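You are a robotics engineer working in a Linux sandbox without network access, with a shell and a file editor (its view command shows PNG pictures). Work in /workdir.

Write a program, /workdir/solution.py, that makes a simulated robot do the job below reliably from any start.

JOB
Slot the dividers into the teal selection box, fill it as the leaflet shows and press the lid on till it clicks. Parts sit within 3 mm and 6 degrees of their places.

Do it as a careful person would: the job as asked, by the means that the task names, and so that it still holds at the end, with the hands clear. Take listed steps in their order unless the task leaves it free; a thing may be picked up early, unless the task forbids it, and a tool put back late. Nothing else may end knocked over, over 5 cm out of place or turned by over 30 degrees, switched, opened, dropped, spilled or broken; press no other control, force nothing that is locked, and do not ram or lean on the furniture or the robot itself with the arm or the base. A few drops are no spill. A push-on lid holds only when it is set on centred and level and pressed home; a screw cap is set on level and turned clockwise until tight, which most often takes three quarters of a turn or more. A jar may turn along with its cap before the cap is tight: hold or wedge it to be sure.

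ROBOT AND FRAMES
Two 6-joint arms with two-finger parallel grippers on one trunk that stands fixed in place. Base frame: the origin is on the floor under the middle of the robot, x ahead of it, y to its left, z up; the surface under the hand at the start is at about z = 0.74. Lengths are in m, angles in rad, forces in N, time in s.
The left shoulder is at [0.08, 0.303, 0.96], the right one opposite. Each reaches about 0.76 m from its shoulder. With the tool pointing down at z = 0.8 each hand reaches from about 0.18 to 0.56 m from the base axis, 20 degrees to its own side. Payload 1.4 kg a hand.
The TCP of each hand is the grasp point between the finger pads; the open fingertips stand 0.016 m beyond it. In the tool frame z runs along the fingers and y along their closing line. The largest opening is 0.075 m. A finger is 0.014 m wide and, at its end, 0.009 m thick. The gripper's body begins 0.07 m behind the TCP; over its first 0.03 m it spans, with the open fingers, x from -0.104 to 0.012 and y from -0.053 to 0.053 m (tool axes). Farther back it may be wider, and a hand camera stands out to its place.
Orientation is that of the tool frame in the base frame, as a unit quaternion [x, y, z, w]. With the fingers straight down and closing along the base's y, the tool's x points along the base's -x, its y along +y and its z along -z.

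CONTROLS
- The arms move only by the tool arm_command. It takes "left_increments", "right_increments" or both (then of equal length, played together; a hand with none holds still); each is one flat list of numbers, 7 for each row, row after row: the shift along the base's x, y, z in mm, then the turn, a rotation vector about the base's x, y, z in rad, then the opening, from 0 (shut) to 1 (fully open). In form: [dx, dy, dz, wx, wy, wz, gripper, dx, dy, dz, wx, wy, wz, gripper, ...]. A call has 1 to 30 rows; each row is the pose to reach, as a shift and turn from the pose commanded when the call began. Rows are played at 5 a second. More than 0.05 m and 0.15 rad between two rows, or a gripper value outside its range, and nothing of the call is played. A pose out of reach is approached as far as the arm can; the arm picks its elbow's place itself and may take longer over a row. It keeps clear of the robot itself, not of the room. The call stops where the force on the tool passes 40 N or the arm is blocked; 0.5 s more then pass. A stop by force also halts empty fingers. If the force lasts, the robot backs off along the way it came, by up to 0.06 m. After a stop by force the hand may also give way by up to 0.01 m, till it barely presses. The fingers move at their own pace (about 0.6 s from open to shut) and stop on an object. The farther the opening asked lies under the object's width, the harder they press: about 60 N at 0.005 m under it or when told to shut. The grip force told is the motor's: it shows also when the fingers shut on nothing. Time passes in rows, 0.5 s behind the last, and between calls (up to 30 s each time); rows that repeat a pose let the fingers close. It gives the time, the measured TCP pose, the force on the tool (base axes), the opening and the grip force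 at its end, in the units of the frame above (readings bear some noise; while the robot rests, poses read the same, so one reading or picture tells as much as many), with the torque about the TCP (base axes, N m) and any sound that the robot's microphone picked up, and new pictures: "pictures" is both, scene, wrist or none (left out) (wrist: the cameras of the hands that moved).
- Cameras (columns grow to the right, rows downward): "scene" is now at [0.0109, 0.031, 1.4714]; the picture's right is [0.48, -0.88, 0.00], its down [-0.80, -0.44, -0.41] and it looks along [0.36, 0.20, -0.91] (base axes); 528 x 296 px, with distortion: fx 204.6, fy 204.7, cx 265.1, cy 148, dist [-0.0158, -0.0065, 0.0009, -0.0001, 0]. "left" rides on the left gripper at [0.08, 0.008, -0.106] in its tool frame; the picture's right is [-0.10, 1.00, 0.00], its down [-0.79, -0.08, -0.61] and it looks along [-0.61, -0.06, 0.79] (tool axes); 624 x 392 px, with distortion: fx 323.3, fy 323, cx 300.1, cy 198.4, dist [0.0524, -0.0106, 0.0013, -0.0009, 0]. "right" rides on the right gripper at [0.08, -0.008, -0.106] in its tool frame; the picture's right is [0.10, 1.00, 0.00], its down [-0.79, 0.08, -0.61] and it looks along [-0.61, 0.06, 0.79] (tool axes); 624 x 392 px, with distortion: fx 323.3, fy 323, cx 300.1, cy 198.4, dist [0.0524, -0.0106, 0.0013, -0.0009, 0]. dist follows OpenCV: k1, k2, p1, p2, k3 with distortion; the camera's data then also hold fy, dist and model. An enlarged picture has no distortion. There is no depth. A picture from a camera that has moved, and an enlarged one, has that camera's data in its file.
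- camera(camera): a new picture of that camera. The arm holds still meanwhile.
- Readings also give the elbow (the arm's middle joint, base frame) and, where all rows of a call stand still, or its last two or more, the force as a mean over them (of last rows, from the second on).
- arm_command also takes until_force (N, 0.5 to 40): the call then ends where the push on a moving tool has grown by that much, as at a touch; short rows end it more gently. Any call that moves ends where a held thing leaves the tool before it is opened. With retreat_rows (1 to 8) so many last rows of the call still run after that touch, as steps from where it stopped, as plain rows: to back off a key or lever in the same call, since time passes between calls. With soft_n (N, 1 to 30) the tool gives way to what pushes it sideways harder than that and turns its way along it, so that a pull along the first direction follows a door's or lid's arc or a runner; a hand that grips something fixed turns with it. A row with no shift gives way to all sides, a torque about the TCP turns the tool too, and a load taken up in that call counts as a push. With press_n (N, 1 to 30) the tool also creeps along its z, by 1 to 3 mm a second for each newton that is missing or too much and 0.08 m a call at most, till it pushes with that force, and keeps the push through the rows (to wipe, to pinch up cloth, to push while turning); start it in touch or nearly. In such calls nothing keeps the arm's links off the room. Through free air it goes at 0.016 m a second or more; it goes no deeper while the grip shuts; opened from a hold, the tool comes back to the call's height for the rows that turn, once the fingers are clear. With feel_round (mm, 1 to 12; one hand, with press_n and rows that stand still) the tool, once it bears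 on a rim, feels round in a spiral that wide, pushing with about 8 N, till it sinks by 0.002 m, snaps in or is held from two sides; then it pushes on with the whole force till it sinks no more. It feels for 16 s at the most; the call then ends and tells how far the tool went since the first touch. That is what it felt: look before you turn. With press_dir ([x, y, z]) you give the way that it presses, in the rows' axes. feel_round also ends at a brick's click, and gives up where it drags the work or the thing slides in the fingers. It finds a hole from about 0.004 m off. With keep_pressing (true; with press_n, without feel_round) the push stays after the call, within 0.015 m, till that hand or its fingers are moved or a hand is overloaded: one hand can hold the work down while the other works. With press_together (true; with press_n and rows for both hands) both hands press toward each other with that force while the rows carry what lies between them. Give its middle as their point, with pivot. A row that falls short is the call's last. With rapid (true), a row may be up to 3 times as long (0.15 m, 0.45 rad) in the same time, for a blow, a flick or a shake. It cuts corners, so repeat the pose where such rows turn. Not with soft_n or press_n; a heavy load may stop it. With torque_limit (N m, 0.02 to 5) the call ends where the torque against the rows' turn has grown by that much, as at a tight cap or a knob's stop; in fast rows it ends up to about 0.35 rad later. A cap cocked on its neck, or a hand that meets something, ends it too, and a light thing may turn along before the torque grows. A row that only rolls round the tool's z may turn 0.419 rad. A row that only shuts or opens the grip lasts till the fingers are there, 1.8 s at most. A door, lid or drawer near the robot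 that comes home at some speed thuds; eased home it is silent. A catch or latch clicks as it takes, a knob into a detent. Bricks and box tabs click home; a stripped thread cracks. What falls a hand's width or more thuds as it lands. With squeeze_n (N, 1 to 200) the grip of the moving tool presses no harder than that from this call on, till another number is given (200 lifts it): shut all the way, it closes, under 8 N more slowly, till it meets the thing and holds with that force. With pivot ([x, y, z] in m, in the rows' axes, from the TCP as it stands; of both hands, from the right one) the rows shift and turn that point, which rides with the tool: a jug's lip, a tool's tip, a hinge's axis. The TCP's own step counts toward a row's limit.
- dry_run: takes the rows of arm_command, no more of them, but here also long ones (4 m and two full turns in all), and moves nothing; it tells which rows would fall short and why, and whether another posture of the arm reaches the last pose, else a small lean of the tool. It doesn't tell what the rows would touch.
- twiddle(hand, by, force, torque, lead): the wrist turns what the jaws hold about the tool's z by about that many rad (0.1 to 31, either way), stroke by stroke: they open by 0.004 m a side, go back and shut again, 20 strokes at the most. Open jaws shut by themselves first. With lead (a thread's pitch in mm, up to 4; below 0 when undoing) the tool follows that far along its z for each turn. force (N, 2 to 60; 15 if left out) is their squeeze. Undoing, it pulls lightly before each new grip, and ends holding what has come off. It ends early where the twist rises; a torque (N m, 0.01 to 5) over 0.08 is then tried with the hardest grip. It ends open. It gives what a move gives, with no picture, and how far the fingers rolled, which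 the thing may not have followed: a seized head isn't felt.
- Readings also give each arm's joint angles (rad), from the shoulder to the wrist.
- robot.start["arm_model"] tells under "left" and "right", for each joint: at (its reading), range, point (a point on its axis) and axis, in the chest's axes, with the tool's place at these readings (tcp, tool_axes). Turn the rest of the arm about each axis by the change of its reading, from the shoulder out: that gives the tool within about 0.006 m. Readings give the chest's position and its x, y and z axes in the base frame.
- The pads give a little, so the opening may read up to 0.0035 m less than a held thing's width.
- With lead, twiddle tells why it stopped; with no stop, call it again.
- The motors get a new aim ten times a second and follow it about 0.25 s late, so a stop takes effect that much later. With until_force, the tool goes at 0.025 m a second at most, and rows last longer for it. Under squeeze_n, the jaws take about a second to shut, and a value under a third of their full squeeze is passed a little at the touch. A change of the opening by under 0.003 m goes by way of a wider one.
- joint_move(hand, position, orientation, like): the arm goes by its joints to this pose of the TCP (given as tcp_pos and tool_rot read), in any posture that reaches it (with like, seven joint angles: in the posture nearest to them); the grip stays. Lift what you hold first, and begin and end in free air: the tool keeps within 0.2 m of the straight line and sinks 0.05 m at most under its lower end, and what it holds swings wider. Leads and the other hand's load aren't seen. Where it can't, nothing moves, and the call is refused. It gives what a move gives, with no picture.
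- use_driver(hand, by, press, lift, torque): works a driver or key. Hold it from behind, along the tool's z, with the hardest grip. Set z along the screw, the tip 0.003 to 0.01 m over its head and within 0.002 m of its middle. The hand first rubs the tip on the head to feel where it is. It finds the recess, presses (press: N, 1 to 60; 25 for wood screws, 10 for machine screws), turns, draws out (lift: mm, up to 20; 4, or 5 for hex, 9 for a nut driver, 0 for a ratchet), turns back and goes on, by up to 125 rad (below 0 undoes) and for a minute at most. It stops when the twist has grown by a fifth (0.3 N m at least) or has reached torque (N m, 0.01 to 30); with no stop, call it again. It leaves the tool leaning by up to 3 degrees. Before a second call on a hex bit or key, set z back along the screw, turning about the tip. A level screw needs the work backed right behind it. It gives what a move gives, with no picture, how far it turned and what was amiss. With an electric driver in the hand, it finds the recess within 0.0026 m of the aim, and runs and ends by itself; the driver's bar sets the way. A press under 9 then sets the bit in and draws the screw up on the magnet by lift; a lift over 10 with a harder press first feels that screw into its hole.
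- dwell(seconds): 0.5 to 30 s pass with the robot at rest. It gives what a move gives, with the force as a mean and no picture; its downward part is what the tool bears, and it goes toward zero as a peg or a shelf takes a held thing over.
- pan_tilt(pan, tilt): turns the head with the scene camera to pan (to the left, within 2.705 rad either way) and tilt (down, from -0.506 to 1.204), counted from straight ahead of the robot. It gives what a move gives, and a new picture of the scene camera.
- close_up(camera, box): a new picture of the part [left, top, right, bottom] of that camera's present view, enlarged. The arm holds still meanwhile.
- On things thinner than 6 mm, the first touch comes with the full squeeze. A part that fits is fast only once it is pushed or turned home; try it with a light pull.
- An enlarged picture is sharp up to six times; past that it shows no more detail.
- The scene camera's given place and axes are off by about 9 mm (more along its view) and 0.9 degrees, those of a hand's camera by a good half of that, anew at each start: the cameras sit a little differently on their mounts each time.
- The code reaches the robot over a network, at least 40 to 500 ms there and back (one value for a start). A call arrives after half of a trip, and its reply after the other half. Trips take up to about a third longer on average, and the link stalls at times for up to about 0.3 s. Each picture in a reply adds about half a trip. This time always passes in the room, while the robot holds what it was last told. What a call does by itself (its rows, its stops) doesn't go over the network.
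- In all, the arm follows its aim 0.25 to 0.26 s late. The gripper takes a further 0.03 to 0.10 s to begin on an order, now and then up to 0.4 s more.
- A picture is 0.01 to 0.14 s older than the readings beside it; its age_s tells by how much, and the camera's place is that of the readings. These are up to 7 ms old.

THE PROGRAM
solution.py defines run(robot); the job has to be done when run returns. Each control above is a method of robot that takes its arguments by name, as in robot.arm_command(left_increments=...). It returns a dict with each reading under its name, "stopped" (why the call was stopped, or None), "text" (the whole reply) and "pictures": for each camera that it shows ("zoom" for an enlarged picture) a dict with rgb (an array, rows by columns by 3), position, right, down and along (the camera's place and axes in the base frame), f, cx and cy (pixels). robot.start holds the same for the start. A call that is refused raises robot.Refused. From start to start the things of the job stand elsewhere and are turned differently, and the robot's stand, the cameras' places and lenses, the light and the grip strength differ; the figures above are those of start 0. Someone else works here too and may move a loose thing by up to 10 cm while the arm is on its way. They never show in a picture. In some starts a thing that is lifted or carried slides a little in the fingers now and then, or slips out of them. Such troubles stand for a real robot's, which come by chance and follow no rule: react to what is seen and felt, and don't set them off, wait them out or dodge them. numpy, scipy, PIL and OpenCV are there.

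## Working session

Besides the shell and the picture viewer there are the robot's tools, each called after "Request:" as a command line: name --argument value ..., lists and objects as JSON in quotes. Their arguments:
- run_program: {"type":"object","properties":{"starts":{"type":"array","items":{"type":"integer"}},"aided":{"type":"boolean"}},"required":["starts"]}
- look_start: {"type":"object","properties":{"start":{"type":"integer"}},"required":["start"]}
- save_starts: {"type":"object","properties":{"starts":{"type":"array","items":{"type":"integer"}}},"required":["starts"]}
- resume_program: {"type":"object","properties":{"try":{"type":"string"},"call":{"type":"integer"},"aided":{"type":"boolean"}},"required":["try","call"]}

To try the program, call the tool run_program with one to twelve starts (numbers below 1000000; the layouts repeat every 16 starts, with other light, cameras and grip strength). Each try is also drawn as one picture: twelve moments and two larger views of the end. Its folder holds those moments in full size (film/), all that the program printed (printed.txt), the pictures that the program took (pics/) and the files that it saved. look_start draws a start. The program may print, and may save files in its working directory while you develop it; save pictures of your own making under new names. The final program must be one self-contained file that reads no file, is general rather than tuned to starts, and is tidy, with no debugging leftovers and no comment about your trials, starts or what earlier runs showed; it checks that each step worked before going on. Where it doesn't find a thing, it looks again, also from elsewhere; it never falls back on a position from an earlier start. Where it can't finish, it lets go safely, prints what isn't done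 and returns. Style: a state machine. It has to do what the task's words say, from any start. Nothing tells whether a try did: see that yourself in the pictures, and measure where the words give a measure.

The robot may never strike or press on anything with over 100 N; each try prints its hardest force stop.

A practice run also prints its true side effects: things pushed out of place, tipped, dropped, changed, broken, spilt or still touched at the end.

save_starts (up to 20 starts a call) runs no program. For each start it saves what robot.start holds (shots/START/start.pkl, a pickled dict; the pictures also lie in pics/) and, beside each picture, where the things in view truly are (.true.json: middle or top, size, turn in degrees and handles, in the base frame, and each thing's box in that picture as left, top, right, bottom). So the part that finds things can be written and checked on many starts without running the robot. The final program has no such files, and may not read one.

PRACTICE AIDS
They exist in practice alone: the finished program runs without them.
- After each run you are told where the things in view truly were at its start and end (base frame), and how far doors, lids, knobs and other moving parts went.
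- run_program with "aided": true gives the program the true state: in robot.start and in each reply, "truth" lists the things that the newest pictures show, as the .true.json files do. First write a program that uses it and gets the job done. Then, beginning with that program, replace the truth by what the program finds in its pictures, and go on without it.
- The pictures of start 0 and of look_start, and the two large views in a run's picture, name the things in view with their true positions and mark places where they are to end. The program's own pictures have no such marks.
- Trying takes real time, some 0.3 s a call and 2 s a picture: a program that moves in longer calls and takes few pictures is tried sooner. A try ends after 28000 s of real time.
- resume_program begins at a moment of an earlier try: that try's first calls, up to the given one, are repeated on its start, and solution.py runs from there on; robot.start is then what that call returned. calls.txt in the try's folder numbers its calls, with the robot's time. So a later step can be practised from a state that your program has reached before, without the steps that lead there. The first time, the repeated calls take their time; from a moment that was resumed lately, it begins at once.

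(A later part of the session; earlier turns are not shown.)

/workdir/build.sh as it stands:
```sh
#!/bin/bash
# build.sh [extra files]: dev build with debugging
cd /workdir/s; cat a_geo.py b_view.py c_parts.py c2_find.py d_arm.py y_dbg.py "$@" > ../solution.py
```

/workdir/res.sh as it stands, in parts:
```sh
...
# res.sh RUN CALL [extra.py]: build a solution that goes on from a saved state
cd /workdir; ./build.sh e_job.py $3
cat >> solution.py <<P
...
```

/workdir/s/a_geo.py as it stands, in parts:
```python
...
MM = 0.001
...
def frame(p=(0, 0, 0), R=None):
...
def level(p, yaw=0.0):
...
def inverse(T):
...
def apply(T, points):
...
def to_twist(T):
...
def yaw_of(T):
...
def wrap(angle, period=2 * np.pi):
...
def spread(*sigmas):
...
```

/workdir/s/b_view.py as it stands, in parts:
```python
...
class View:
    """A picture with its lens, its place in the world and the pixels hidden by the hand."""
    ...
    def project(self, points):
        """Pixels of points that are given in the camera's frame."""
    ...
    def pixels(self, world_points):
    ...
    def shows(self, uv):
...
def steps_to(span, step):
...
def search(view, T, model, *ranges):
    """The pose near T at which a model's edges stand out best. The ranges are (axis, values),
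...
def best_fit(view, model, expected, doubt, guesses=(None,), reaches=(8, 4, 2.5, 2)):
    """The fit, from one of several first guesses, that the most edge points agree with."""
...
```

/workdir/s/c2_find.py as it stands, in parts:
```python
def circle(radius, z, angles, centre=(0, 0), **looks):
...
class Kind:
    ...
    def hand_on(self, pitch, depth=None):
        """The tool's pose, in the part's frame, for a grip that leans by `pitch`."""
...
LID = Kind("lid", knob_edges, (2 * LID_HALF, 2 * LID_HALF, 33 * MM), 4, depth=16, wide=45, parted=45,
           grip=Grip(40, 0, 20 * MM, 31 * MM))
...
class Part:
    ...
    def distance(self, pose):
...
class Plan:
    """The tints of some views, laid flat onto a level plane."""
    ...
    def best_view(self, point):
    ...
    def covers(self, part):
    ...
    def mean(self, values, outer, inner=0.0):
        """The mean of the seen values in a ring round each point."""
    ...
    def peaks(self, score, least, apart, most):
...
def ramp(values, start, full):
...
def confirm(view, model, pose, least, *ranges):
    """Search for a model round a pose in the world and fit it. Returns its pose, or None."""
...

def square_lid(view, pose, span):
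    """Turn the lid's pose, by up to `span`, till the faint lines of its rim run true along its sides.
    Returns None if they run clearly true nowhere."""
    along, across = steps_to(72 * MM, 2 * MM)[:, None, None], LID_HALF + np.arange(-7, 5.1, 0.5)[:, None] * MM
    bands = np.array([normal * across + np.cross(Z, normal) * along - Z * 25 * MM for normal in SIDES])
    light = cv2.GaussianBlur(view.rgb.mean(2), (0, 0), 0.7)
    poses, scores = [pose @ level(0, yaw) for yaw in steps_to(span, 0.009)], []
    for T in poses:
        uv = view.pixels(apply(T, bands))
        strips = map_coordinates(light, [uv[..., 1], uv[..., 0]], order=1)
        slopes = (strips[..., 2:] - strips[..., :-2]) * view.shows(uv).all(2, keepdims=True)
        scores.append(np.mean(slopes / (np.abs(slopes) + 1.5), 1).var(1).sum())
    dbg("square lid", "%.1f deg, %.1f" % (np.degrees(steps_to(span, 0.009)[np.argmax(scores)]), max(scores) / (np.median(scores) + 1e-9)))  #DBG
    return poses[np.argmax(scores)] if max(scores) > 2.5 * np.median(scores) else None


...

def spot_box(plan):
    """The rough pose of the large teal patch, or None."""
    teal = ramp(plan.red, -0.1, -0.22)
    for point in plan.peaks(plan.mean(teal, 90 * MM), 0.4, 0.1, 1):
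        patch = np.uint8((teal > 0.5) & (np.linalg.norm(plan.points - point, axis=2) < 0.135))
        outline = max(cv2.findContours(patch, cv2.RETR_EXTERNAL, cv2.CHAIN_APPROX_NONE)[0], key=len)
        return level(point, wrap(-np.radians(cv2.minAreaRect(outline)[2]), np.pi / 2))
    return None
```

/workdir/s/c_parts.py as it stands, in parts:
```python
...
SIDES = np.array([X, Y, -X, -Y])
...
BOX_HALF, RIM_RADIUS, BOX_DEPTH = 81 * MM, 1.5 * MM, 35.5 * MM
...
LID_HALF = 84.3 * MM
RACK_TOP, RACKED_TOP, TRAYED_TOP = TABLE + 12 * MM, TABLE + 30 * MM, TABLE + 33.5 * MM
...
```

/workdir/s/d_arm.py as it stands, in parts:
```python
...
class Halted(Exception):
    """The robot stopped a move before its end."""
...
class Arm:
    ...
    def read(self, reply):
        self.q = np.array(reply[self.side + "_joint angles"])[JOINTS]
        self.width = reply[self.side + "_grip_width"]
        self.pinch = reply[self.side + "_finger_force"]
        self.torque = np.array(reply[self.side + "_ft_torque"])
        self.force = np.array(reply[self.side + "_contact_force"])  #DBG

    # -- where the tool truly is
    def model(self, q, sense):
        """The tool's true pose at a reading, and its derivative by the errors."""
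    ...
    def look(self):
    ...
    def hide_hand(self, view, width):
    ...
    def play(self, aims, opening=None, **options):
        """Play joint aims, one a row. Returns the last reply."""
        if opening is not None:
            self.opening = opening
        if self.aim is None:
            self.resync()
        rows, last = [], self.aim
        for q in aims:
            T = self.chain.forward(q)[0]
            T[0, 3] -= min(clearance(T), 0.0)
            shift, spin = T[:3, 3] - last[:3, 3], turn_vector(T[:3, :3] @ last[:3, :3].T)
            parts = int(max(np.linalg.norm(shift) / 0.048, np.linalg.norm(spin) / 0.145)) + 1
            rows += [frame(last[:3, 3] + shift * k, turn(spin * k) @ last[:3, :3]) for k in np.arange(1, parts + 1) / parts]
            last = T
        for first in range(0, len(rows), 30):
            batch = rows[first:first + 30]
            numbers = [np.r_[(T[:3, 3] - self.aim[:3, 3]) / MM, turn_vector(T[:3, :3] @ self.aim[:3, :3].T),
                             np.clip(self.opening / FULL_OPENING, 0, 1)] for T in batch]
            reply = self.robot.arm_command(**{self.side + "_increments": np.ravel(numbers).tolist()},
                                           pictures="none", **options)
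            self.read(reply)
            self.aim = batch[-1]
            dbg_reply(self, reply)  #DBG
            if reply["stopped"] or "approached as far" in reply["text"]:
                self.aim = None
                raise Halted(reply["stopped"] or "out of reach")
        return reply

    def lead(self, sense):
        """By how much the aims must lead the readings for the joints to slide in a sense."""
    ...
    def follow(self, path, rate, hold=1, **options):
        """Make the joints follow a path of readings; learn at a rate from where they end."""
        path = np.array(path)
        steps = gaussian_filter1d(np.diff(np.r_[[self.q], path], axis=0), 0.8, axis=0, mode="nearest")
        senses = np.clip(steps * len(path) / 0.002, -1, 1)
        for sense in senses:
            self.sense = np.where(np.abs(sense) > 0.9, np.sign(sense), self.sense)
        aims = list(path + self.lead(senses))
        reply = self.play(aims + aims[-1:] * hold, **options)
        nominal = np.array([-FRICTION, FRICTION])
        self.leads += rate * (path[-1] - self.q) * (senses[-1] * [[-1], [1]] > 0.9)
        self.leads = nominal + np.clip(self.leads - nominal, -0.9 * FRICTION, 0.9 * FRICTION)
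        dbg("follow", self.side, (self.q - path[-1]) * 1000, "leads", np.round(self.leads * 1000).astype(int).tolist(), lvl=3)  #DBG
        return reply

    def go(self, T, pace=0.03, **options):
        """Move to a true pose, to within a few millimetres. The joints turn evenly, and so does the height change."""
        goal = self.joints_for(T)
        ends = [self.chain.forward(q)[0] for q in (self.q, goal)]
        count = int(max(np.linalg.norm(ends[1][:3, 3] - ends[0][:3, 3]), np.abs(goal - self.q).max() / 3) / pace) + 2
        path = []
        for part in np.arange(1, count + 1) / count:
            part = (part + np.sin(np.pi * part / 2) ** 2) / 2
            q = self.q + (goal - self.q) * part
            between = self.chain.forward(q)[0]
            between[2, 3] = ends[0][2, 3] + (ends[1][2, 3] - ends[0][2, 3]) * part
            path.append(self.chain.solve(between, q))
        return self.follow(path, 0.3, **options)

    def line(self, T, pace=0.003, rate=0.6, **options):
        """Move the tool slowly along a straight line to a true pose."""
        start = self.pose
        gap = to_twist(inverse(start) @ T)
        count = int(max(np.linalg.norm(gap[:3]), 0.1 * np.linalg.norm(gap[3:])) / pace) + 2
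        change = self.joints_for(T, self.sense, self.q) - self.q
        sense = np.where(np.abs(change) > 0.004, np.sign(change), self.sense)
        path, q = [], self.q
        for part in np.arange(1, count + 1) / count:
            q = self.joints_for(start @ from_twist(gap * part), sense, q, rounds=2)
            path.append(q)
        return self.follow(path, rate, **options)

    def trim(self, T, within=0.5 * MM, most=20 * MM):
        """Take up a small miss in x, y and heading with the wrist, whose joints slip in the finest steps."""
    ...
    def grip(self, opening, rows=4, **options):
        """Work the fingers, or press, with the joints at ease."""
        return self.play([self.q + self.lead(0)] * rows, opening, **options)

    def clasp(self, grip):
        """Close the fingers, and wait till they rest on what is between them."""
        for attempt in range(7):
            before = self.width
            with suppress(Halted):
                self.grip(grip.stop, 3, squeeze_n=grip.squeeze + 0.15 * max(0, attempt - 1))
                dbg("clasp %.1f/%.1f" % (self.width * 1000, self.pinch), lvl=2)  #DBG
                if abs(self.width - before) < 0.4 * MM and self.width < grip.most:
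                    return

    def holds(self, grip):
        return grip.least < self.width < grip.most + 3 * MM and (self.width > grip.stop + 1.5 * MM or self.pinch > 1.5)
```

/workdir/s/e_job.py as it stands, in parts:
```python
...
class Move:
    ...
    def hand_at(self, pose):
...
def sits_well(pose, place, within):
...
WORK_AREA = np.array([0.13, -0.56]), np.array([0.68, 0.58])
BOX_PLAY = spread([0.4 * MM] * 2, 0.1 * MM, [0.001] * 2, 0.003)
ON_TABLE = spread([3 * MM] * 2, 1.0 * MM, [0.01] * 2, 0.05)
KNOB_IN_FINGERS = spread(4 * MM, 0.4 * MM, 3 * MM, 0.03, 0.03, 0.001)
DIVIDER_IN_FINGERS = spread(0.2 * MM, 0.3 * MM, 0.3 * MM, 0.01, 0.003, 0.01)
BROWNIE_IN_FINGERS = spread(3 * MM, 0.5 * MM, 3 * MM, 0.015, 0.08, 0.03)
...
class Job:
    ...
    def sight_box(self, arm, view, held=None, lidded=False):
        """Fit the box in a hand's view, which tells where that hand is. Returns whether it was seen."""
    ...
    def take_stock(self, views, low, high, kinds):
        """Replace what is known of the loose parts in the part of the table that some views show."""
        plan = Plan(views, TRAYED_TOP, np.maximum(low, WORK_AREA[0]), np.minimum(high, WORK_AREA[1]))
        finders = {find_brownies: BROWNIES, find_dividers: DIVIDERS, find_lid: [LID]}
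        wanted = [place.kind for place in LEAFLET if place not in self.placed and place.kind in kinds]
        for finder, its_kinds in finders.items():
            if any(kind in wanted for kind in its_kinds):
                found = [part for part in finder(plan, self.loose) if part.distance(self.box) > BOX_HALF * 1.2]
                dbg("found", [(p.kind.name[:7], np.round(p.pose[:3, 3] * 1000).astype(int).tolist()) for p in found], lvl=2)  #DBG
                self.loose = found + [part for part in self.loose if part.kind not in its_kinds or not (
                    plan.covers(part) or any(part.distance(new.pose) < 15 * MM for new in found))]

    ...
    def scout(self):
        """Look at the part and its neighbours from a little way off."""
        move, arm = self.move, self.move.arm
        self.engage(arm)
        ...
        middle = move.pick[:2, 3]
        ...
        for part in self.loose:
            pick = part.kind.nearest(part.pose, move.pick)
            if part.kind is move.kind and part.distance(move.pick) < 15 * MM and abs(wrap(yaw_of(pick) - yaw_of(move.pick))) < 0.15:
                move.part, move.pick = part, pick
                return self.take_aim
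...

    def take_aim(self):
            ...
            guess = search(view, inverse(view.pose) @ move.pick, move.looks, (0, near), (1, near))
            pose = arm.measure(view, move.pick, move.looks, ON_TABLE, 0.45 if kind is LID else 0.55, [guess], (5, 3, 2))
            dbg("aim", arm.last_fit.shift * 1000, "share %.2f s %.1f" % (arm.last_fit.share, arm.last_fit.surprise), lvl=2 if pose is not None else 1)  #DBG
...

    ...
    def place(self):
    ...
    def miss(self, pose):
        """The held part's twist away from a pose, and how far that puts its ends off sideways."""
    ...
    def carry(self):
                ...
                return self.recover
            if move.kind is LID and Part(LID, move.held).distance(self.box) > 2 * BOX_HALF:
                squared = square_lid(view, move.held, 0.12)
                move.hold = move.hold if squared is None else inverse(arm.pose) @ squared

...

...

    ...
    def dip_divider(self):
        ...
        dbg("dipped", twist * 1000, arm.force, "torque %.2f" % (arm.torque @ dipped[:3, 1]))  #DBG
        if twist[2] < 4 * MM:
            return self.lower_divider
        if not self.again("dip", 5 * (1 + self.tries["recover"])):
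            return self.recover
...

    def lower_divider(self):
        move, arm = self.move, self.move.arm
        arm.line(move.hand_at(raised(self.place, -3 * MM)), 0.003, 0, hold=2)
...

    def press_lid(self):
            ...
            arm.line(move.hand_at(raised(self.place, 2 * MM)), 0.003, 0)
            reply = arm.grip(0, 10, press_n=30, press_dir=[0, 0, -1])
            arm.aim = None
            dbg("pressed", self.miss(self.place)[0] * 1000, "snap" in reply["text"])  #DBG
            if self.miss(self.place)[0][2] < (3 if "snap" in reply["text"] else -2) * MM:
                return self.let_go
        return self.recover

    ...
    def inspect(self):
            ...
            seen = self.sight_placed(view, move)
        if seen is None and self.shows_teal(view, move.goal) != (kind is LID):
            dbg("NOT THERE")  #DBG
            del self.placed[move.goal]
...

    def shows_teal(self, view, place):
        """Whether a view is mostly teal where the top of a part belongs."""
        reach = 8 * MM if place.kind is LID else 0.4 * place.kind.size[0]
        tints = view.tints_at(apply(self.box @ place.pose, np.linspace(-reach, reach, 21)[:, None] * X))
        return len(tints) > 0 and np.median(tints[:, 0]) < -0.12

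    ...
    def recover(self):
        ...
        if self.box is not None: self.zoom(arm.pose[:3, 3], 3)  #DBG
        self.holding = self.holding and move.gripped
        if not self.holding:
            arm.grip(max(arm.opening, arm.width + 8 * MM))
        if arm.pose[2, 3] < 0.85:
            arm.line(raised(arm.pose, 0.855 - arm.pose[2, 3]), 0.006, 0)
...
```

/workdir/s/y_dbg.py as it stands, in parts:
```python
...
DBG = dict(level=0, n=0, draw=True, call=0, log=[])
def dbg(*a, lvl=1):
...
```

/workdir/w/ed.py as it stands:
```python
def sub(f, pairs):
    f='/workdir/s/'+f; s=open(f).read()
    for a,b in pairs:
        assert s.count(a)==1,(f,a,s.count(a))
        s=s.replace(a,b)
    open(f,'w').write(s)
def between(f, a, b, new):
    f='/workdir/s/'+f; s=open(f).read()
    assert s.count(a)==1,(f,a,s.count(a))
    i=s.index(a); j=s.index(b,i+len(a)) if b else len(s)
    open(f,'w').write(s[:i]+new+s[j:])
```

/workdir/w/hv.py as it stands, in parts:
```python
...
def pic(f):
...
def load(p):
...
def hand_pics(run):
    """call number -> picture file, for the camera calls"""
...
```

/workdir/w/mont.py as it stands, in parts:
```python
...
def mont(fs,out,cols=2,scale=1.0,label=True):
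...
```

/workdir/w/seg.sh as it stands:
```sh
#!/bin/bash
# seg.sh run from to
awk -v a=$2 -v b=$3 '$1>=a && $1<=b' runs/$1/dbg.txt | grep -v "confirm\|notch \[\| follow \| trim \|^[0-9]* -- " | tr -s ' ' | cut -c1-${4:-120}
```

```bash
cd /workdir; w/seg.sh 044_start201 470 600 150 | grep -v "clasp\| miss"
```

```text
471 head box [-0.1 0.3 0.4 0.2 0.1 -1.1] share 0.85
471 placed raspber [0. 0.] world [0.1 0.3] 0.3 deg share 0.97
471 placed toffee [ 0. -52.3] world [ 1.3 -0.4] 0.2 deg share 0.51
471 placed toffee [52.3 0. ] world [-0.5 -0.2] 0.3 deg share 1.00
471 placed toffee [-52.3 0. ] world [-0.8 -0.8] -0.2 deg share 0.97
471 placed toffee [ 0. 52.3] world [ 0.9 -0.4] 0.6 deg share 0.60
471 placed pistach [ 52.3 -52.3] world [-0.4 -0.6] 0.4 deg share 1.00
471 placed pistach [-52.3 -52.3] world [0.4 0.8] 0.3 deg share 1.00
471 placed pistach [52.3 52.3] world [ 0.7 -0.7] 0.1 deg share 1.00
471 placed pistach [-52.3 52.3] world [ 0.2 -1.4] -0.3 deg share 1.00
471 == 13 lid right [ 557.3 -275.2 773.3] yaw -108>89 pitch 0.0
473 found [('lid', [556, -277, 772])]
475 aim [-1.2 0.6 -1.7 -4.1 0.1 0.2] share 1.00 s 0.8
477 last look [-0.7 0.2 0.1 -0. 0.4 -0. ] share 0.97
479 grasp off [-0.6 0. 1. 6.7 0.2 1.2] width 25.8 34.5
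481 seek held [ 0.2 0.1 -0.1 3.8 -0.8 0. ] share 0.95 n 20 w 25.8
481 square lid 0.5 deg, 5.5
483 ! stopped in row 10 (right hand): the held thing left the tool; the commanded pose is now the measured one ['stopped in row 10 (right hand): the h
483 HALTED in carry stopped in row 10 (right hand): the held thing left the tool; the commanded pose is now the measured one
483 RECOVER 0.0 [433.4 -46.2 853.1]
497 square lid -0.5 deg, 75.8
497 found [('lid', [580, -57, 774])]
497 survey ['lid']
497 == 13 lid right [579.6 -56.7 773.7] yaw -1>-1 pitch 0.5
499 found [('lid', [582, -57, 775])]
501 aim [ 6.2 2.2 1. 2.3 -1.3 -0.1] share 0.59 s 1.9
509 last look [ 0.5 -0. 0.4 0.1 0.2 0. ] share 0.44
511 grasp off [-1. -0. -3.8 7.1 15.1 2.1] width 26.4 33.0
513 seek held [ 1.8 0.1 -0.6 0.3 11.3 0. ] share 0.74 n 17 w 26.4
513 square lid 6.7 deg, 2.9
516 seek held [ 1.9 0.2 -1.1 4.9 6.4 0. ] share 0.78 n 18 w 26.4
516 box right [-1.3 0.4 -0.2 -0.3 3.4 -1.9] share 0.85 n 78 s 1.3
516 align [ 1.1 -1. -9.7 -10.8 11.1 -1. ]
521 seek held [-0.6 0.2 0.4 5.5 -1.3 -0. ] share 0.78 n 18 w 26.4
521 box right [ 0.9 0.2 0.5 1.8 -3.2 -4.7] share 0.83 n 75 s 1.9
521 align [ -1.7 -0. -10.4 0.7 23.1 5.6]
526 seek held [-1. 0.2 0.6 3.8 -2.4 0. ] share 0.74 n 17 w 26.4
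526 box right [-0.3 -0.7 -0.6 -3.1 1.7 -1.1] share 0.90 n 82 s 1.1
526 align [-0.7 1. 1.3 13.7 -1.3 1.3]
528 seek held [-0.1 0.1 0. 1.4 7.6 0. ] share 0.87 n 20 w 26.4
528 box right [ 0.2 0.5 0.1 1.1 -1. -0.2] share 0.88 n 77 s 0.7
528 lid near [ -3.1 -5.7 7.2 -11.7 7. -4.3]
534 lid trimmed [ 1. 0.4 8.2 17.8 -3.1 2. ]
536 pressed [ 14. 5.5 0.4 16. -77.3 -5.1] False
536 RECOVER 26.4 [409.4 -10.7 813.1]
541 seek held [-0.4 0.2 -0.2 -0.8 4.9 0. ] share 0.83 n 19 w 26.4
544 seek held [-0.4 0.1 0.2 3.4 6.2 0. ] share 0.78 n 18 w 26.4
544 box right [ 0.3 -0.2 -0.6 -0.5 0.8 -1.3] share 0.85 n 79 s 1.1
544 align [-4. -2.2 -5. -6.7 19.1 -1.5]
547 seek held [-1.4 0.1 0.9 -2.6 -0.3 -0. ] share 0.96 n 22 w 26.4
547 box right [ 1.2 0.8 0.8 2.8 -3. -0.7] share 0.83 n 77 s 1.9
547 align [-2.1 -0.8 -0.4 -7.9 2. 1.6]
553 seek held [-0.2 0.1 0.1 -3.9 2.9 0. ] share 0.96 n 22 w 26.4
553 box right [ 0.5 0.1 -0.3 0. -0.1 -0.7] share 0.90 n 83 s 1.1
553 align [-1. 0.6 0.2 -5.8 -2.9 0.5]
555 seek held [ 1.1 0. -0.7 0.2 9.5 0. ] share 0.83 n 19 w 26.4
555 box right [-0.1 -1.2 -0.7 -2.6 2.6 -1. ] share 0.80 n 74 s 1.5
555 lid near [-0.5 -0.3 7.4 -3.4 12.6 -0.2]
555 lid trimmed [-0.5 -0.3 7.4 -3.4 12.6 -0.2]
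557 pressed [ 19.9 10.1 2. 31.4 -103.2 -5.7] False
557 RECOVER 26.4 [416.6 -7.1 814. ]
561 PUT BACK
577 square lid -9.8 deg, 15.7
577 found [('lid', [589, -54, 774])]
577 survey ['lid']
577 == 13 lid right [588.7 -54.4 773.6] yaw -10>-1 pitch 0.6
579 found []
581 aim [-0.9 0.2 -0. -0. 0.1 0.3] share 0.25 s 0.3
581 BACK OFF
583 no plan for lid 0
594 square lid -5.2 deg, 21.3
594 found [('lid', [589, -54, 774])]
594 survey ['lid']
594 == 13 lid right [588.7 -54.4 773.6] yaw -5>-1 pitch 0.6
596 found [('lid', [600, -58, 774])]
598 aim [ 3.3 4.1 2.7 3.7 -3.7 0.8] share 0.44 s 1.8
598 BACK OFF
600 no plan for lid 0
```

View /workdir/runs/044_start201/film.png

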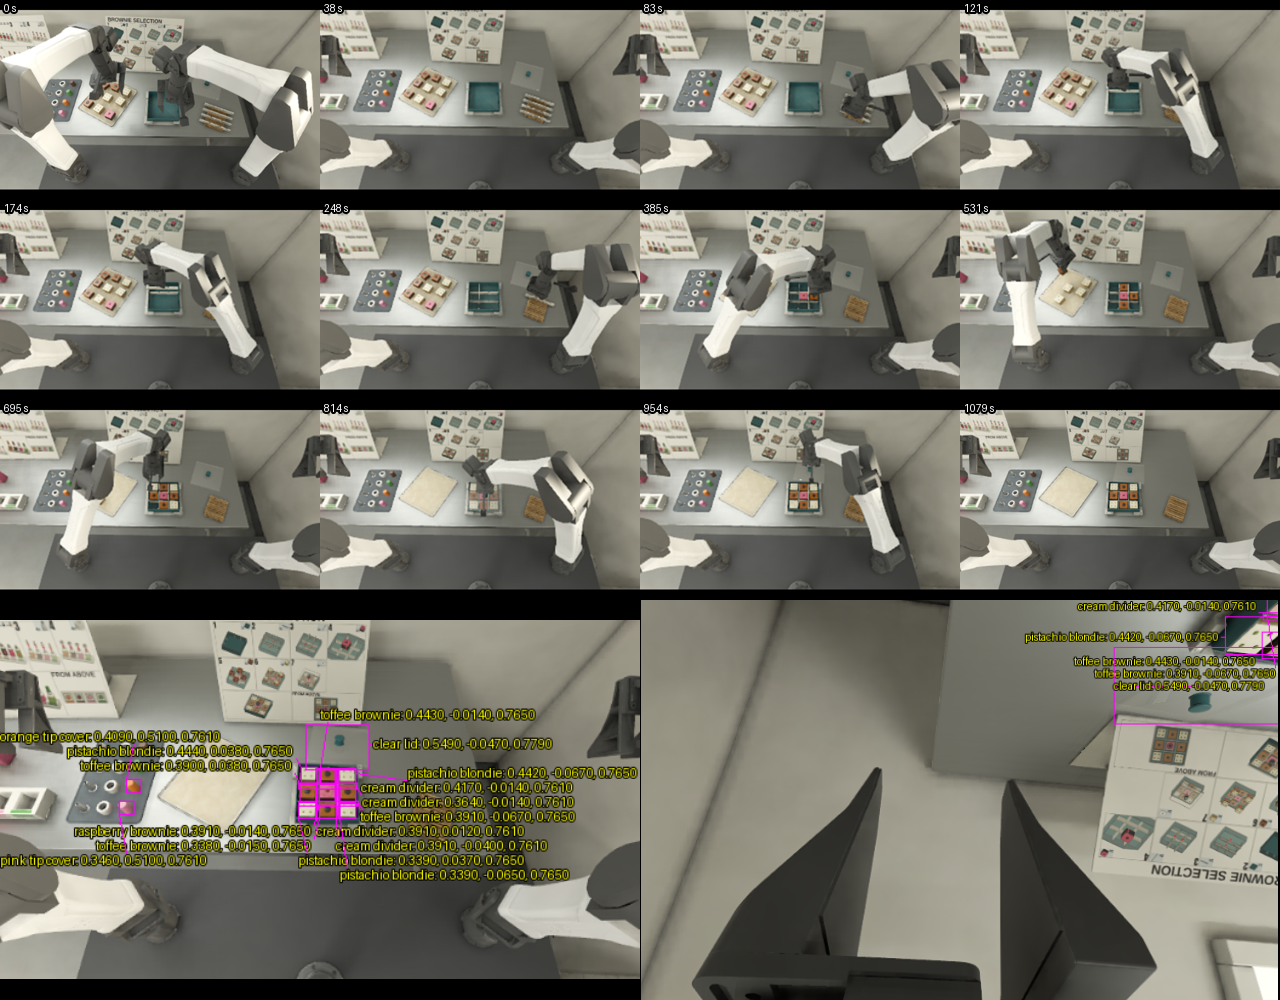

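```bash
cd /workdir; python3 - <<'E'
import glob,re
n=0
for d in sorted(glob.glob('runs/0[2-4]*_start*')):
    try: L=open(d+'/dbg.txt').read().split('\n')
    except: continue
    if not any('scene box' in l for l in L): continue
    k=sum(bool(re.match(r'\d+ grasp off',l)) for l in L); n+=k
    cur=None
    for i,l in enumerate(L):
        m=re.match(r'(\d+) == (\d+) (\S+)',l)
        if m: cur=m[2]+m[3]; pick=re.search(r'\[(.*?)\]',l)[1]
        if 'HALTED' in l and 'left the tool' in l:
            rec=next((x for x in L[i:i+4] if 'RECOVER' in x),'')
            print(d[5:],l.split()[0],cur,l.split()[3],l.split()[7],'pick',pick,'|',rec[4:],'|',open(d+'/printed.txt').read()[-40:].strip()[:30])
print(n,'grasps')
E
```

```text
023_start1 154 4raspberry grasp 4 pick 355.1 201.3 772.9 | RECOVER | stachio blondie, pistachio blo
035_start52 203 5toffee carry 1 pick 520.8 408.5 773.4 | RECOVER 0.1 [515.9 412.1 830.8] | The box is filled and its lid 
037_start50 208 5toffee grasp 6 pick 468.4 298.8 773.3 | RECOVER 34.9 [470.2 303.  783. ] | brownie, 4 x pistachio blondie
037_start50 231 5toffee grasp 6 pick 469.  298.6 773.1 | RECOVER 38.0 [469.7 302.9 781.2] | brownie, 4 x pistachio blondie
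037_start50 255 5toffee grasp 1 pick 469.1 298.6 773.  | RECOVER 35.0 [471.2 302.9 781. ] | brownie, 4 x pistachio blondie
037_start52 158 4raspberry grasp 4 pick 391.4 331.9 773.1 | RECOVER 38.1 [387.3 331.3 781.3] | brownie, 4 x pistachio blondie
037_start52 180 4raspberry grasp 4 pick 391.3 330.5 773.1 | RECOVER 37.900000000000006 [388.  332.2 781.7] | brownie, 4 x pistachio blondie
037_start52 202 4raspberry grasp 4 pick 390.7 330.7 773.1 | RECOVER 34.7 [388.  333.9 782.2] | brownie, 4 x pistachio blondie
037_start52 225 4raspberry grasp 4 pick 390.5 330.8 773.1 | RECOVER 35.2 [388.2 332.4 781.4] | brownie, 4 x pistachio blondie
037_start52 278 4raspberry grasp 4 pick 387.3 330.4 773.7 |  | brownie, 4 x pistachio blondie
037_start54 189 5toffee grasp 6 pick 494.4 217.3 773.2 | RECOVER 34.8 [493.5 226.9 777.4] | brownie, 4 x pistachio blondie
037_start54 258 6toffee grasp 9 pick 379.4 251.1 771.8 | RECOVER 34.9 [370.5 249.5 832.3] | brownie, 4 x pistachio blondie
037_start54 281 6toffee grasp 4 pick 378.2 252.5 772.3 | RECOVER 38.0 [373.7 250.7 778.5] | brownie, 4 x pistachio blondie
037_start54 309 6toffee grasp 4 pick 383.5 249.6 773.  | RECOVER 34.2 [373.  247.6 778.7] | brownie, 4 x pistachio blondie
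037_start54 338 6toffee grasp 4 pick 382.9 250.9 773.1 | RECOVER 38.5 [373.  250.3 779.8] | brownie, 4 x pistachio blondie
037_start54 365 6toffee grasp 5 pick 383.8 249.1 773.1 |  | brownie, 4 x pistachio blondie
043_start207 326 8toffee grasp 8 pick 537.  505.  774.6 | RECOVER 34.9 [532.2 500.6 817. ] | Not done: 1 x lid
044_start201 243 6toffee grasp 9 pick 486.8 349.2 773.5 | RECOVER 33.099999999999994 [481.7 353.8 834.2] | Not done: 1 x lid
044_start201 483 13lid carry 10 pick  557.3 -275.2  773.3 | RECOVER 0.0 [433.4 -46.2 853.1] | Not done: 1 x lid
590 grasps
```

```bash
cd /workdir; r=runs/044_start201; grep "held \[" runs/035_start57/dbg.txt | tail -12 | head -5 | tr -s ' '; python3 - <<'E'
import sys; sys.path.insert(0,'/workdir/w')
from hv import *
P=hand_pics('044_start201'); print({k:os.path.basename(v) for k,v in P.items() if 478<k<530})
os.system('python3 w/mont.py /tmp/m.png 3 0.8 '+' '.join(P[k] for k in (481,484,499,501,509,513)))
E
```

```text
328 seek held [-1.1 -0.1 0.4 5.8 4. -4.6] share 0.71 n 50 w 37.7
362 seek held [-0.7 -0.1 0.5 2.1 4.7 -1.7] share 0.90 n 64 w 39.3
384 seek held [-0.1 -0.2 0.9 6. 6.2 -4.2] share 0.85 n 60 w 39.3
389 seek held [-0.2 0.1 -5.5 -2.4 -0.3 8.9] share 0.91 n 67 w 39.3
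415 seek held [-0.3 -0.2 0.5 2.8 2.3 -3.1] share 1.00 n 72 w 38.4
{481: '530_right.png', 484: '534_right.png', 499: '549_right.png', 501: '551_right.png', 509: '559_right.png', 513: '563_right.png', 516: '567_right.png', 521: '572_right.png', 526: '577_right.png', 528: '579_right.png'}
```

View /tmp/m.png

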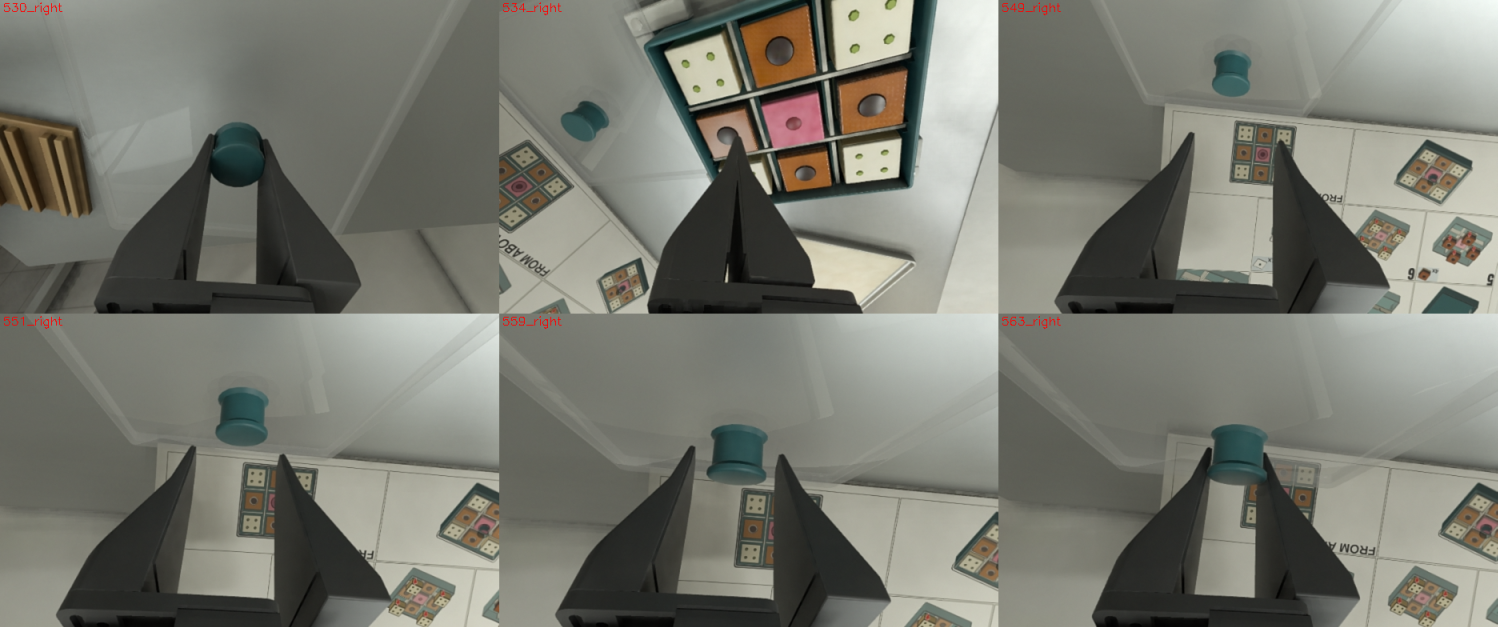

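```bash
cd /workdir; python3 - <<'E'
import glob,re
for d in sorted(glob.glob('runs/035*')+glob.glob('runs/04[34]*')):
    L=[l for l in open(d+'/dbg.txt') if ' placed ' in l or '-- inspect' in l or '-- audit' in l or '-- choose' in l]
    ins=False; out=[]
    for l in L:
        if '--' in l: ins='inspect' in l; continue
        s=float(l.split()[-1]); lim=0.5 if re.search('rasp|toff|pist',l) else 0.35
        if ins and s<lim+0.1: out.append('%s %s %.2f'%(l.split()[0],l.split()[2],s))
    if out: print(d[5:],out)
E
cat > w/sq.py <<'E'
import sys; sys.path.insert(0,'/workdir/w')
from hv import *
for d in sorted(glob.glob('/workdir/runs/044_*')):
    run=os.path.basename(d); L=open(d+'/dbg.txt').read().split('\n')
    j=load(sorted(glob.glob(d+'/state*.pkl'))[-1]); P=hand_pics(run); on=False
    for l in L:
        m=re.match(r'\d+ == \d+ (\w+) .*?(left|right).*pitch ([\d.]+)',l)
        if m: on=m[1]=='lid'; side=m[2]; pitch=float(m[3])
        if on and re.match(r'\d+ seek held \[',l):
            c=int(l.split()[0]); arm=j.arms[side=='right']; v=View(pic(P[c])); arm.hide_hand(v,0.026)
            v.pose=arm.mount; T=inverse(LID.hand_on(pitch))
            s=square_lid(v,T,np.pi/4); print(run,c,None if s is None else '%.1f'%np.degrees(to_twist(inverse(T)@s)[5]), end='; ')
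    print()
E
python3 w/sq.py
```

```text
035_start50 ['270 toffee 0.56', '293 toffee 0.56']
035_start51 ['185 raspber 0.54']
035_start54 ['346 toffee 0.58']
035_start55 ['96 notch-u 0.42', '130 notch-d 0.41']
044_start208 ['150 notch-d 0.43']
044_start213 ['116 notch-d 0.42', '158 notch-d 0.42']
044_start201 481 0.5; 044_start201 513 9.8; 044_start201 516 10.8; 044_start201 521 11.3; 044_start201 526 11.3; 044_start201 528 5.7; 044_start201 541 9.8; 044_start201 544 10.8; 044_start201 547 10.3; 044_start201 553 -9.8; 044_start201 555 10.8; 
044_start207 432 0.5; 044_start207 435 0.5; 044_start207 438 0.5; 044_start207 440 0.0; 
044_start208 449 1.0; 044_start208 454 -0.5; 044_start208 456 2.6; 
044_start209 591 0.5; 044_start209 594 -0.5; 044_start209 598 -0.5; 044_start209 600 0.5; 
044_start210 468 0.0; 044_start210 471 -0.5; 044_start210 474 -0.5; 044_start210 477 -0.5; 044_start210 479 -0.5; 
044_start211 405 -0.5; 044_start211 408 0.5; 044_start211 412 0.5; 044_start211 414 0.5; 044_start211 416 0.0; 

044_start213 431 0.5; 044_start213 434 0.0; 044_start213 440 0.5; 044_start213 442 0.5; 
```

```bash
cd /workdir; cat > /tmp/e.py <<'E'
import sys; sys.path.insert(0,'/workdir/w')
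from ed import *
between('c2_find.py','def square_lid(view, pose, span):','def spot_box(plan):','''def square_lid(view, pose):
    """Turn the lid's pose till the faint lines of its rim run true along its sides; None if they nowhere clearly do."""
    along, across = steps_to(72 * MM, 2 * MM)[:, None, None], LID_HALF + np.arange(-7, 5.1, 0.5)[:, None] * MM
    bands = np.array([normal * across + np.cross(Z, normal) * along - Z * 25 * MM for normal in SIDES])
    light = cv2.GaussianBlur(view.rgb.mean(2), (0, 0), 0.7)
    poses, scores = [pose @ level(0, yaw) for yaw in steps_to(np.pi / 4, 0.009)], []
    for T in poses:
        uv = view.pixels(apply(T, bands))
        strips = map_coordinates(light, [uv[..., 1], uv[..., 0]], order=1)
        slopes = (strips[..., 2:] - strips[..., :-2]) * view.shows(uv).all(2, keepdims=True)
        scores.append(np.mean(slopes / (np.abs(slopes) + 1.5), 1).var(1).sum())
    dbg("square lid", "%.1f deg, %.1f" % (np.degrees(steps_to(np.pi / 4, 0.009)[np.argmax(scores)]), max(scores) / (np.median(scores) + 1e-9)))  #DBG
    return poses[np.argmax(scores)] if max(scores) > 3.5 * np.median(scores) else None


def askew_knob(view, point):
    """The pose of a knob that lies tilted or raised on the line of sight to a point, or None."""
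    ray, near, tilts = view.pose[:3, 3] - point, steps_to(9 * MM, 1.5 * MM), steps_to(0.3, 0.15)
    fits = []
    for height in np.arange(0, 55, 9) * MM:
        start = inverse(view.pose) @ level(point + ray * height / ray[2])
        guess = search(view, start, LID.model(), (0, near), (1, near), (3, tilts), (4, tilts))
        fits.append(best_fit(view, LID.model(), guess, spread([5 * MM] * 3, [0.08] * 2, 0.001), reaches=(4, 2.5, 2)))
    fit = max(fits, key=lambda fit: fit.count - fit.surprise)
    dbg("askew knob", to_twist(view.pose @ fit.T) * 1000, "share %.2f n %d" % (fit.share, fit.count))  #DBG
    return view.pose @ fit.T if fit.share > 0.8 and fit.count > 20 else None


def find_lid(plan, known):
    teal = ramp(plan.red, -0.12, -0.25)
    score = plan.mean(teal, 14 * MM) - 2 * plan.mean(teal, 50 * MM, 35 * MM)
    near = steps_to(10 * MM, 1.5 * MM)
    for point in plan.peaks(score, 0.35, 30 * MM, 4):
        view = plan.best_view(point)
        knob = confirm(view, LID.model(), level(point), 0.9, (0, near), (1, near))
        knob = askew_knob(view, point) if knob is None else knob
        if knob is None:
            continue
        poses = [square_lid(view, knob)]
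        poses += [knob @ level(0, yaw_of(part.pose)) for part in known if part.kind is LID and part.distance(knob) < 40 * MM]
        for pose in poses:
            if pose is not None:
                return [Part(LID, pose)]
    return []


''')
sub('d_arm.py',[
('''        self.torque = np.array(reply[self.side + "_ft_torque"])
''','''        self.torque = np.array(reply[self.side + "_ft_torque"])
        self.heard = reply.get("text", "")
'''),
('''        """Play joint aims, one a row. Returns the last reply."""''','''        """Play joint aims, one a row."""'''),
('''                raise Halted(reply["stopped"] or "out of reach")
        return reply
''','''                raise Halted(reply["stopped"] or "out of reach")
'''),
('reply = self.play(aims + aims[-1:] * hold, **options)','self.play(aims + aims[-1:] * hold, **options)'),
('''lvl=3)  #DBG
        return reply
''','''lvl=3)  #DBG
'''),
('        return self.follow(path, 0.3, **options)','        self.follow(path, 0.3, **options)'),
('        return self.follow(path, rate, **options)','        self.follow(path, rate, **options)'),
('        return self.play([self.q + self.lead(0)] * rows, opening, **options)','        self.play([self.q + self.lead(0)] * rows, opening, **options)'),
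])
sub('e_job.py',[
('''ON_TABLE = spread([3 * MM] * 2, 1.0 * MM, [0.01] * 2, 0.05)
''','''ON_TABLE = spread([3 * MM] * 2, 1.0 * MM, [0.01] * 2, 0.05)
MAYBE_ASKEW = spread([3 * MM] * 3, [0.04] * 2, 0.001)
'''),
('if part.distance(self.box) > BOX_HALF * 1.2]','if part.kind is LID or part.distance(self.box) > BOX_HALF * 1.2]'),
('''plan.covers(part) or any(part.distance(new.pose) < 15 * MM for new in found))]''','''plan.covers(part) or any(part.kind is LID or part.distance(new.pose) < 15 * MM for new in found))]'''),
('''            if part.kind is move.kind and part.distance(move.pick) < 15 * MM and abs(wrap(yaw_of(pick) - yaw_of(move.pick))) < 0.15:
''','''            change = to_twist(inverse(move.pick) @ pick)
            if part.kind is move.kind and np.linalg.norm(change[:3]) < 15 * MM and np.linalg.norm(change[3:]) < 0.15:
'''),
('''move.looks, ON_TABLE, 0.45 if kind is LID else 0.55, [guess], (5, 3, 2))''','''move.looks, MAYBE_ASKEW if kind is LID else ON_TABLE, 0.55, [guess], (5, 3, 2))'''),
('''            if move.kind is LID and Part(LID, move.held).distance(self.box) > 2 * BOX_HALF:
                squared = square_lid(view, move.held, 0.12)
''','''            if move.kind is LID:
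                squared = square_lid(view, move.held)
'''),
('''        if twist[2] < 4 * MM:
            return self.lower_divider
''','''        if twist[2] < 4 * MM:
            return self.thread_divider
'''),
('''    def lower_divider(self):
''','''    def thread_divider(self):
        """Bring the divider's ends over their slots, leaving it along its length where the walls have put it."""
        move, arm = self.move, self.move.arm
        for _ in range(3):
            self.sight_box(arm, arm.look(), move)
            target = self.place @ frame(X * self.miss(self.place)[0][0])
            dbg("thread", self.miss(self.place)[0] * 1000)  #DBG
            if self.miss(target)[1] < 0.9 * MM:
                break
            arm.trim(move.hand_at(target))
        return self.lower_divider

    def lower_divider(self):
'''),
('''            reply = arm.grip(0, 10, press_n=30, press_dir=[0, 0, -1])
            arm.aim = None
            dbg("pressed", self.miss(self.place)[0] * 1000, "snap" in reply["text"])  #DBG
            if self.miss(self.place)[0][2] < (3 if "snap" in reply["text"] else -2) * MM:
                return self.let_go
''','''            with suppress(Halted):
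                arm.grip(0, 10, press_n=30, press_dir=[0, 0, -1])
            arm.aim = None
            dbg("pressed", self.miss(self.place)[0] * 1000, "snap" in arm.heard)  #DBG
            if self.miss(self.place)[0][2] < (3 if "snap" in arm.heard else -2) * MM:
                return self.let_go
'''),
('''        if seen is None and self.shows_teal(view, move.goal) != (kind is LID):
''','''        if (seen is None or not sits_well(seen, self.place, 4 * MM)) if kind is LID else seen is None and self.shows_teal(view, move.goal):
'''),
('''        reach = 8 * MM if place.kind is LID else 0.4 * place.kind.size[0]
''','''        reach = 0.4 * place.kind.size[0]
'''),
('''        self.holding = self.holding and move.gripped
        if not self.holding:
            arm.grip(''','''        at_place = self.holding and self.miss(self.place)[1] < 10 * MM
        self.holding = self.holding and move.gripped
        if not self.holding:
            arm.grip('''),
('''        if not self.holding:
            return self.fresh_start
''','''        if not self.holding:
            return self.revisit if at_place and move.kind is not LID else self.fresh_start
'''),
])
E
python3 /tmp/e.py; ./build.sh e_job.py; python3 w/lint.py
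cat > w/fl.py <<'E'
import sys,time; sys.path.insert(0,'/workdir/w')
from hv import *
def dbg2(*a,lvl=1):
    if lvl<2 or 'confirm' in a[0]: print('   ',*a)
solution.dbg=dbg2
run='044_start201'; P=hand_pics(run)
sts=sorted(glob.glob(f'/workdir/runs/{run}/state*.pkl'))
j=load(sts[-1])
Zs=sorted(glob.glob(f'/workdir/runs/{run}/pics/*_zoom.png'),key=lambda f:int(os.path.basename(f).split('_')[0]))
for name,fs in (('first',Zs[1:9]),('last',Zs[-8:])):
    V=[]
    for f in fs:
        v=View(pic(f)); v.pose=j.scene_fix@v.pose; V.append(v)
    t=time.time(); r=find_lid(Plan(V,TRAYED_TOP,*WORK_AREA),[]); print(name,[to_twist(p.pose)*1000 for p in r],time.time()-t)
for c in (473,499,579,596):
    v=View(pic(P[c])); arm=j.arms[1]; arm.hide_hand(v,0.045)
    t=time.time(); r=find_lid(Plan([v],TRAYED_TOP,*WORK_AREA),[]); print(c,[to_twist(p.pose)*1000 for p in r],time.time()-t)
E
python3 w/fl.py
```

```text
undefined set()
attrs {'self.STEP', 'plan.STEP', 'self.__dict__', 'kind.layers', 'arm.__dict__', 'kind.dot_radius', 'kind.dots'}
unused {'dbg_resume', 'dbg_keep', '_', 'truth'}
    confirm [ 554.5 -273.5  773.5] [ 557.3 -275.2  773.3] share 0.94 n 30
    square lid -18.0 deg, 483.4
first [array([ 557.3, -275.2,  773.3,    0. ,    0. , -315. ])] 0.6367788314819336
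    confirm [587.5 -54.5 773.5] [588.8 -54.3 773.7] share 0.88 n 22
    askew knob [ 552.7  -50.6  817.9   -2.2 -174.    -0.2] share 1.00 n 24
    square lid -1.0 deg, 17.7
last [array([ 552.7,  -50.6,  817.9,   -0.6, -174. ,  -18.1])] 0.8616244792938232
    confirm [ 539.5 -270.5  773.5] [ 537.6 -275.5  772.1] share 1.00 n 32
    square lid -16.0 deg, 178.9
473 [array([ 537.6, -275.5,  772.1,    0. ,    0. , -279. ])] 0.3118917942047119
    confirm [572.5 -56.  773.5] [576.3 -57.3 773.4] share 0.78 n 25
    askew knob [560.5 -56.4 785.7 -19.9  68.8  -0. ] share 1.00 n 32
    square lid -1.0 deg, 129.1
499 [array([560.5, -56.4, 785.7, -20.5,  68.6, -18. ])] 0.5742282867431641
    confirm [587.5 -57.5 773.5] [592.7 -61.2 773. ] share 0.38 n 12
    askew knob [567.8 -53.9 793.9  -3.7 105.8   0. ] share 0.72 n 23
579 [] 0.403393030166626
    confirm [587.5 -54.5 773.5] [594.4 -58.9 773. ] share 0.31 n 10
    askew knob [567.5 -51.7 794.   -7.1 129.1  -0. ] share 0.81 n 26
    square lid 0.5 deg, 37.2
596 [array([567.5, -51.7, 794. ,  -6.5, 129.1,   9. ])] 0.5615606307983398
```

```bash
cd /workdir; cat > /tmp/t.py <<'E'
import sys; sys.path.insert(0,'/workdir/w')
from hv import *
os.chdir('/tmp'); os.system('rm -f /tmp/fit*.jpg')
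run='044_start201'; P=hand_pics(run)
ims=[]
for c,pt in ((499,[572.5,-56,773.5]),(579,[587.5,-57.5,773.5]),(596,[587.5,-54.5,773.5])):
    v=View(pic(P[c])); pt=np.array(pt)*MM
    ray, near, tilts = v.pose[:3, 3] - pt, steps_to(9 * MM, 1.5 * MM), steps_to(0.3, 0.15)
    fits=[]
    for height in np.arange(0, 55, 9) * MM:
        start = inverse(v.pose) @ level(pt + ray * height / ray[2])
        guess = search(v, start, LID.model(), (0, near), (1, near), (3, tilts), (4, tilts))
        f=best_fit(v, LID.model(), guess, spread([5 * MM] * 3, [0.08] * 2, 0.001), reaches=(4, 2.5, 2)); fits.append(f)
        print(c,to_twist(v.pose@f.T)*1000,f.count,'%.1f'%f.surprise)
    f=max(fits,key=lambda f:f.count-f.surprise)
    u=v.project(f.T[:3,3]).astype(int)-[50,60]
    im=cv2.resize(np.uint8(v.rgb[u[1]:u[1]+100,u[0]:u[0]+100,::-1]),None,fx=5,fy=5,interpolation=cv2.INTER_CUBIC)
    for e in LID.model()(inverse(f.T)[:3,3]):
        for p in v.project(apply(f.T,e.points)): cv2.circle(im,tuple(np.round((p-u+0.5)*5).astype(int).tolist()),2,(0,0,255),-1)
    ims.append(im)
cv2.imwrite('/tmp/m.png',np.hstack(ims))
E
python3 /tmp/t.py
```

```text
499 [576.  -58.7 774.  112.7  31.1   2.3] 28 0.6
499 [560.5 -56.4 785.7 -19.9  68.8  -0. ] 32 1.2
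499 [559.3 -56.3 787.4 -24.1 134.9   1.8] 32 1.3
499 [ 547.1  -52.3  798.9 -128.7  324.6   -5.1] 19 0.6
499 [ 527.1  -53.   809.1 -180.7   -3.4    0.3] 14 0.4
499 [ 528.4  -53.3  816.6 -156.  -162.     0.4] 14 0.6
499 [ 497.6  -57.3  827.4  304.8 -299.9    0.8] 9 0.1
579 [ 594.8  -60.9  772.4  292.1 -306.5   -2.2] 15 0.4
579 [ 580.   -57.8  783.  -138.7 -127.2   -0.9] 20 0.3
579 [567.8 -53.9 793.9  -3.7 105.8   0. ] 23 1.4
579 [ 557.3  -51.   799.5 -205.1 -288.    -9.3] 14 0.8
579 [542.7 -47.  809.2 -54.  184.5   4.1] 16 0.8
579 [529.2 -42.4 818.9 -49.3 311.5   7.4] 14 0.7
579 [514.3 -38.4 827.6 -65.  320.1   9.8] 11 0.9
596 [ 594.5  -57.   772.6  292.  -304.2   -1.9] 14 0.6
596 [579.4 -56.1 784.8 -23.6  -8.    0. ] 19 0.9
596 [567.5 -51.7 794.   -7.1 129.1  -0. ] 26 1.7
596 [553.7 -51.1 800.6  -2.1  44.2  -0. ] 16 0.6
596 [541.1 -49.1 809.  -41.7 160.6   3.1] 14 0.6
596 [527.3 -45.8 818.4 -53.1 281.4   8. ] 14 0.8
596 [511.7 -43.  827.8 -55.9 312.    8.4] 12 0.8
```

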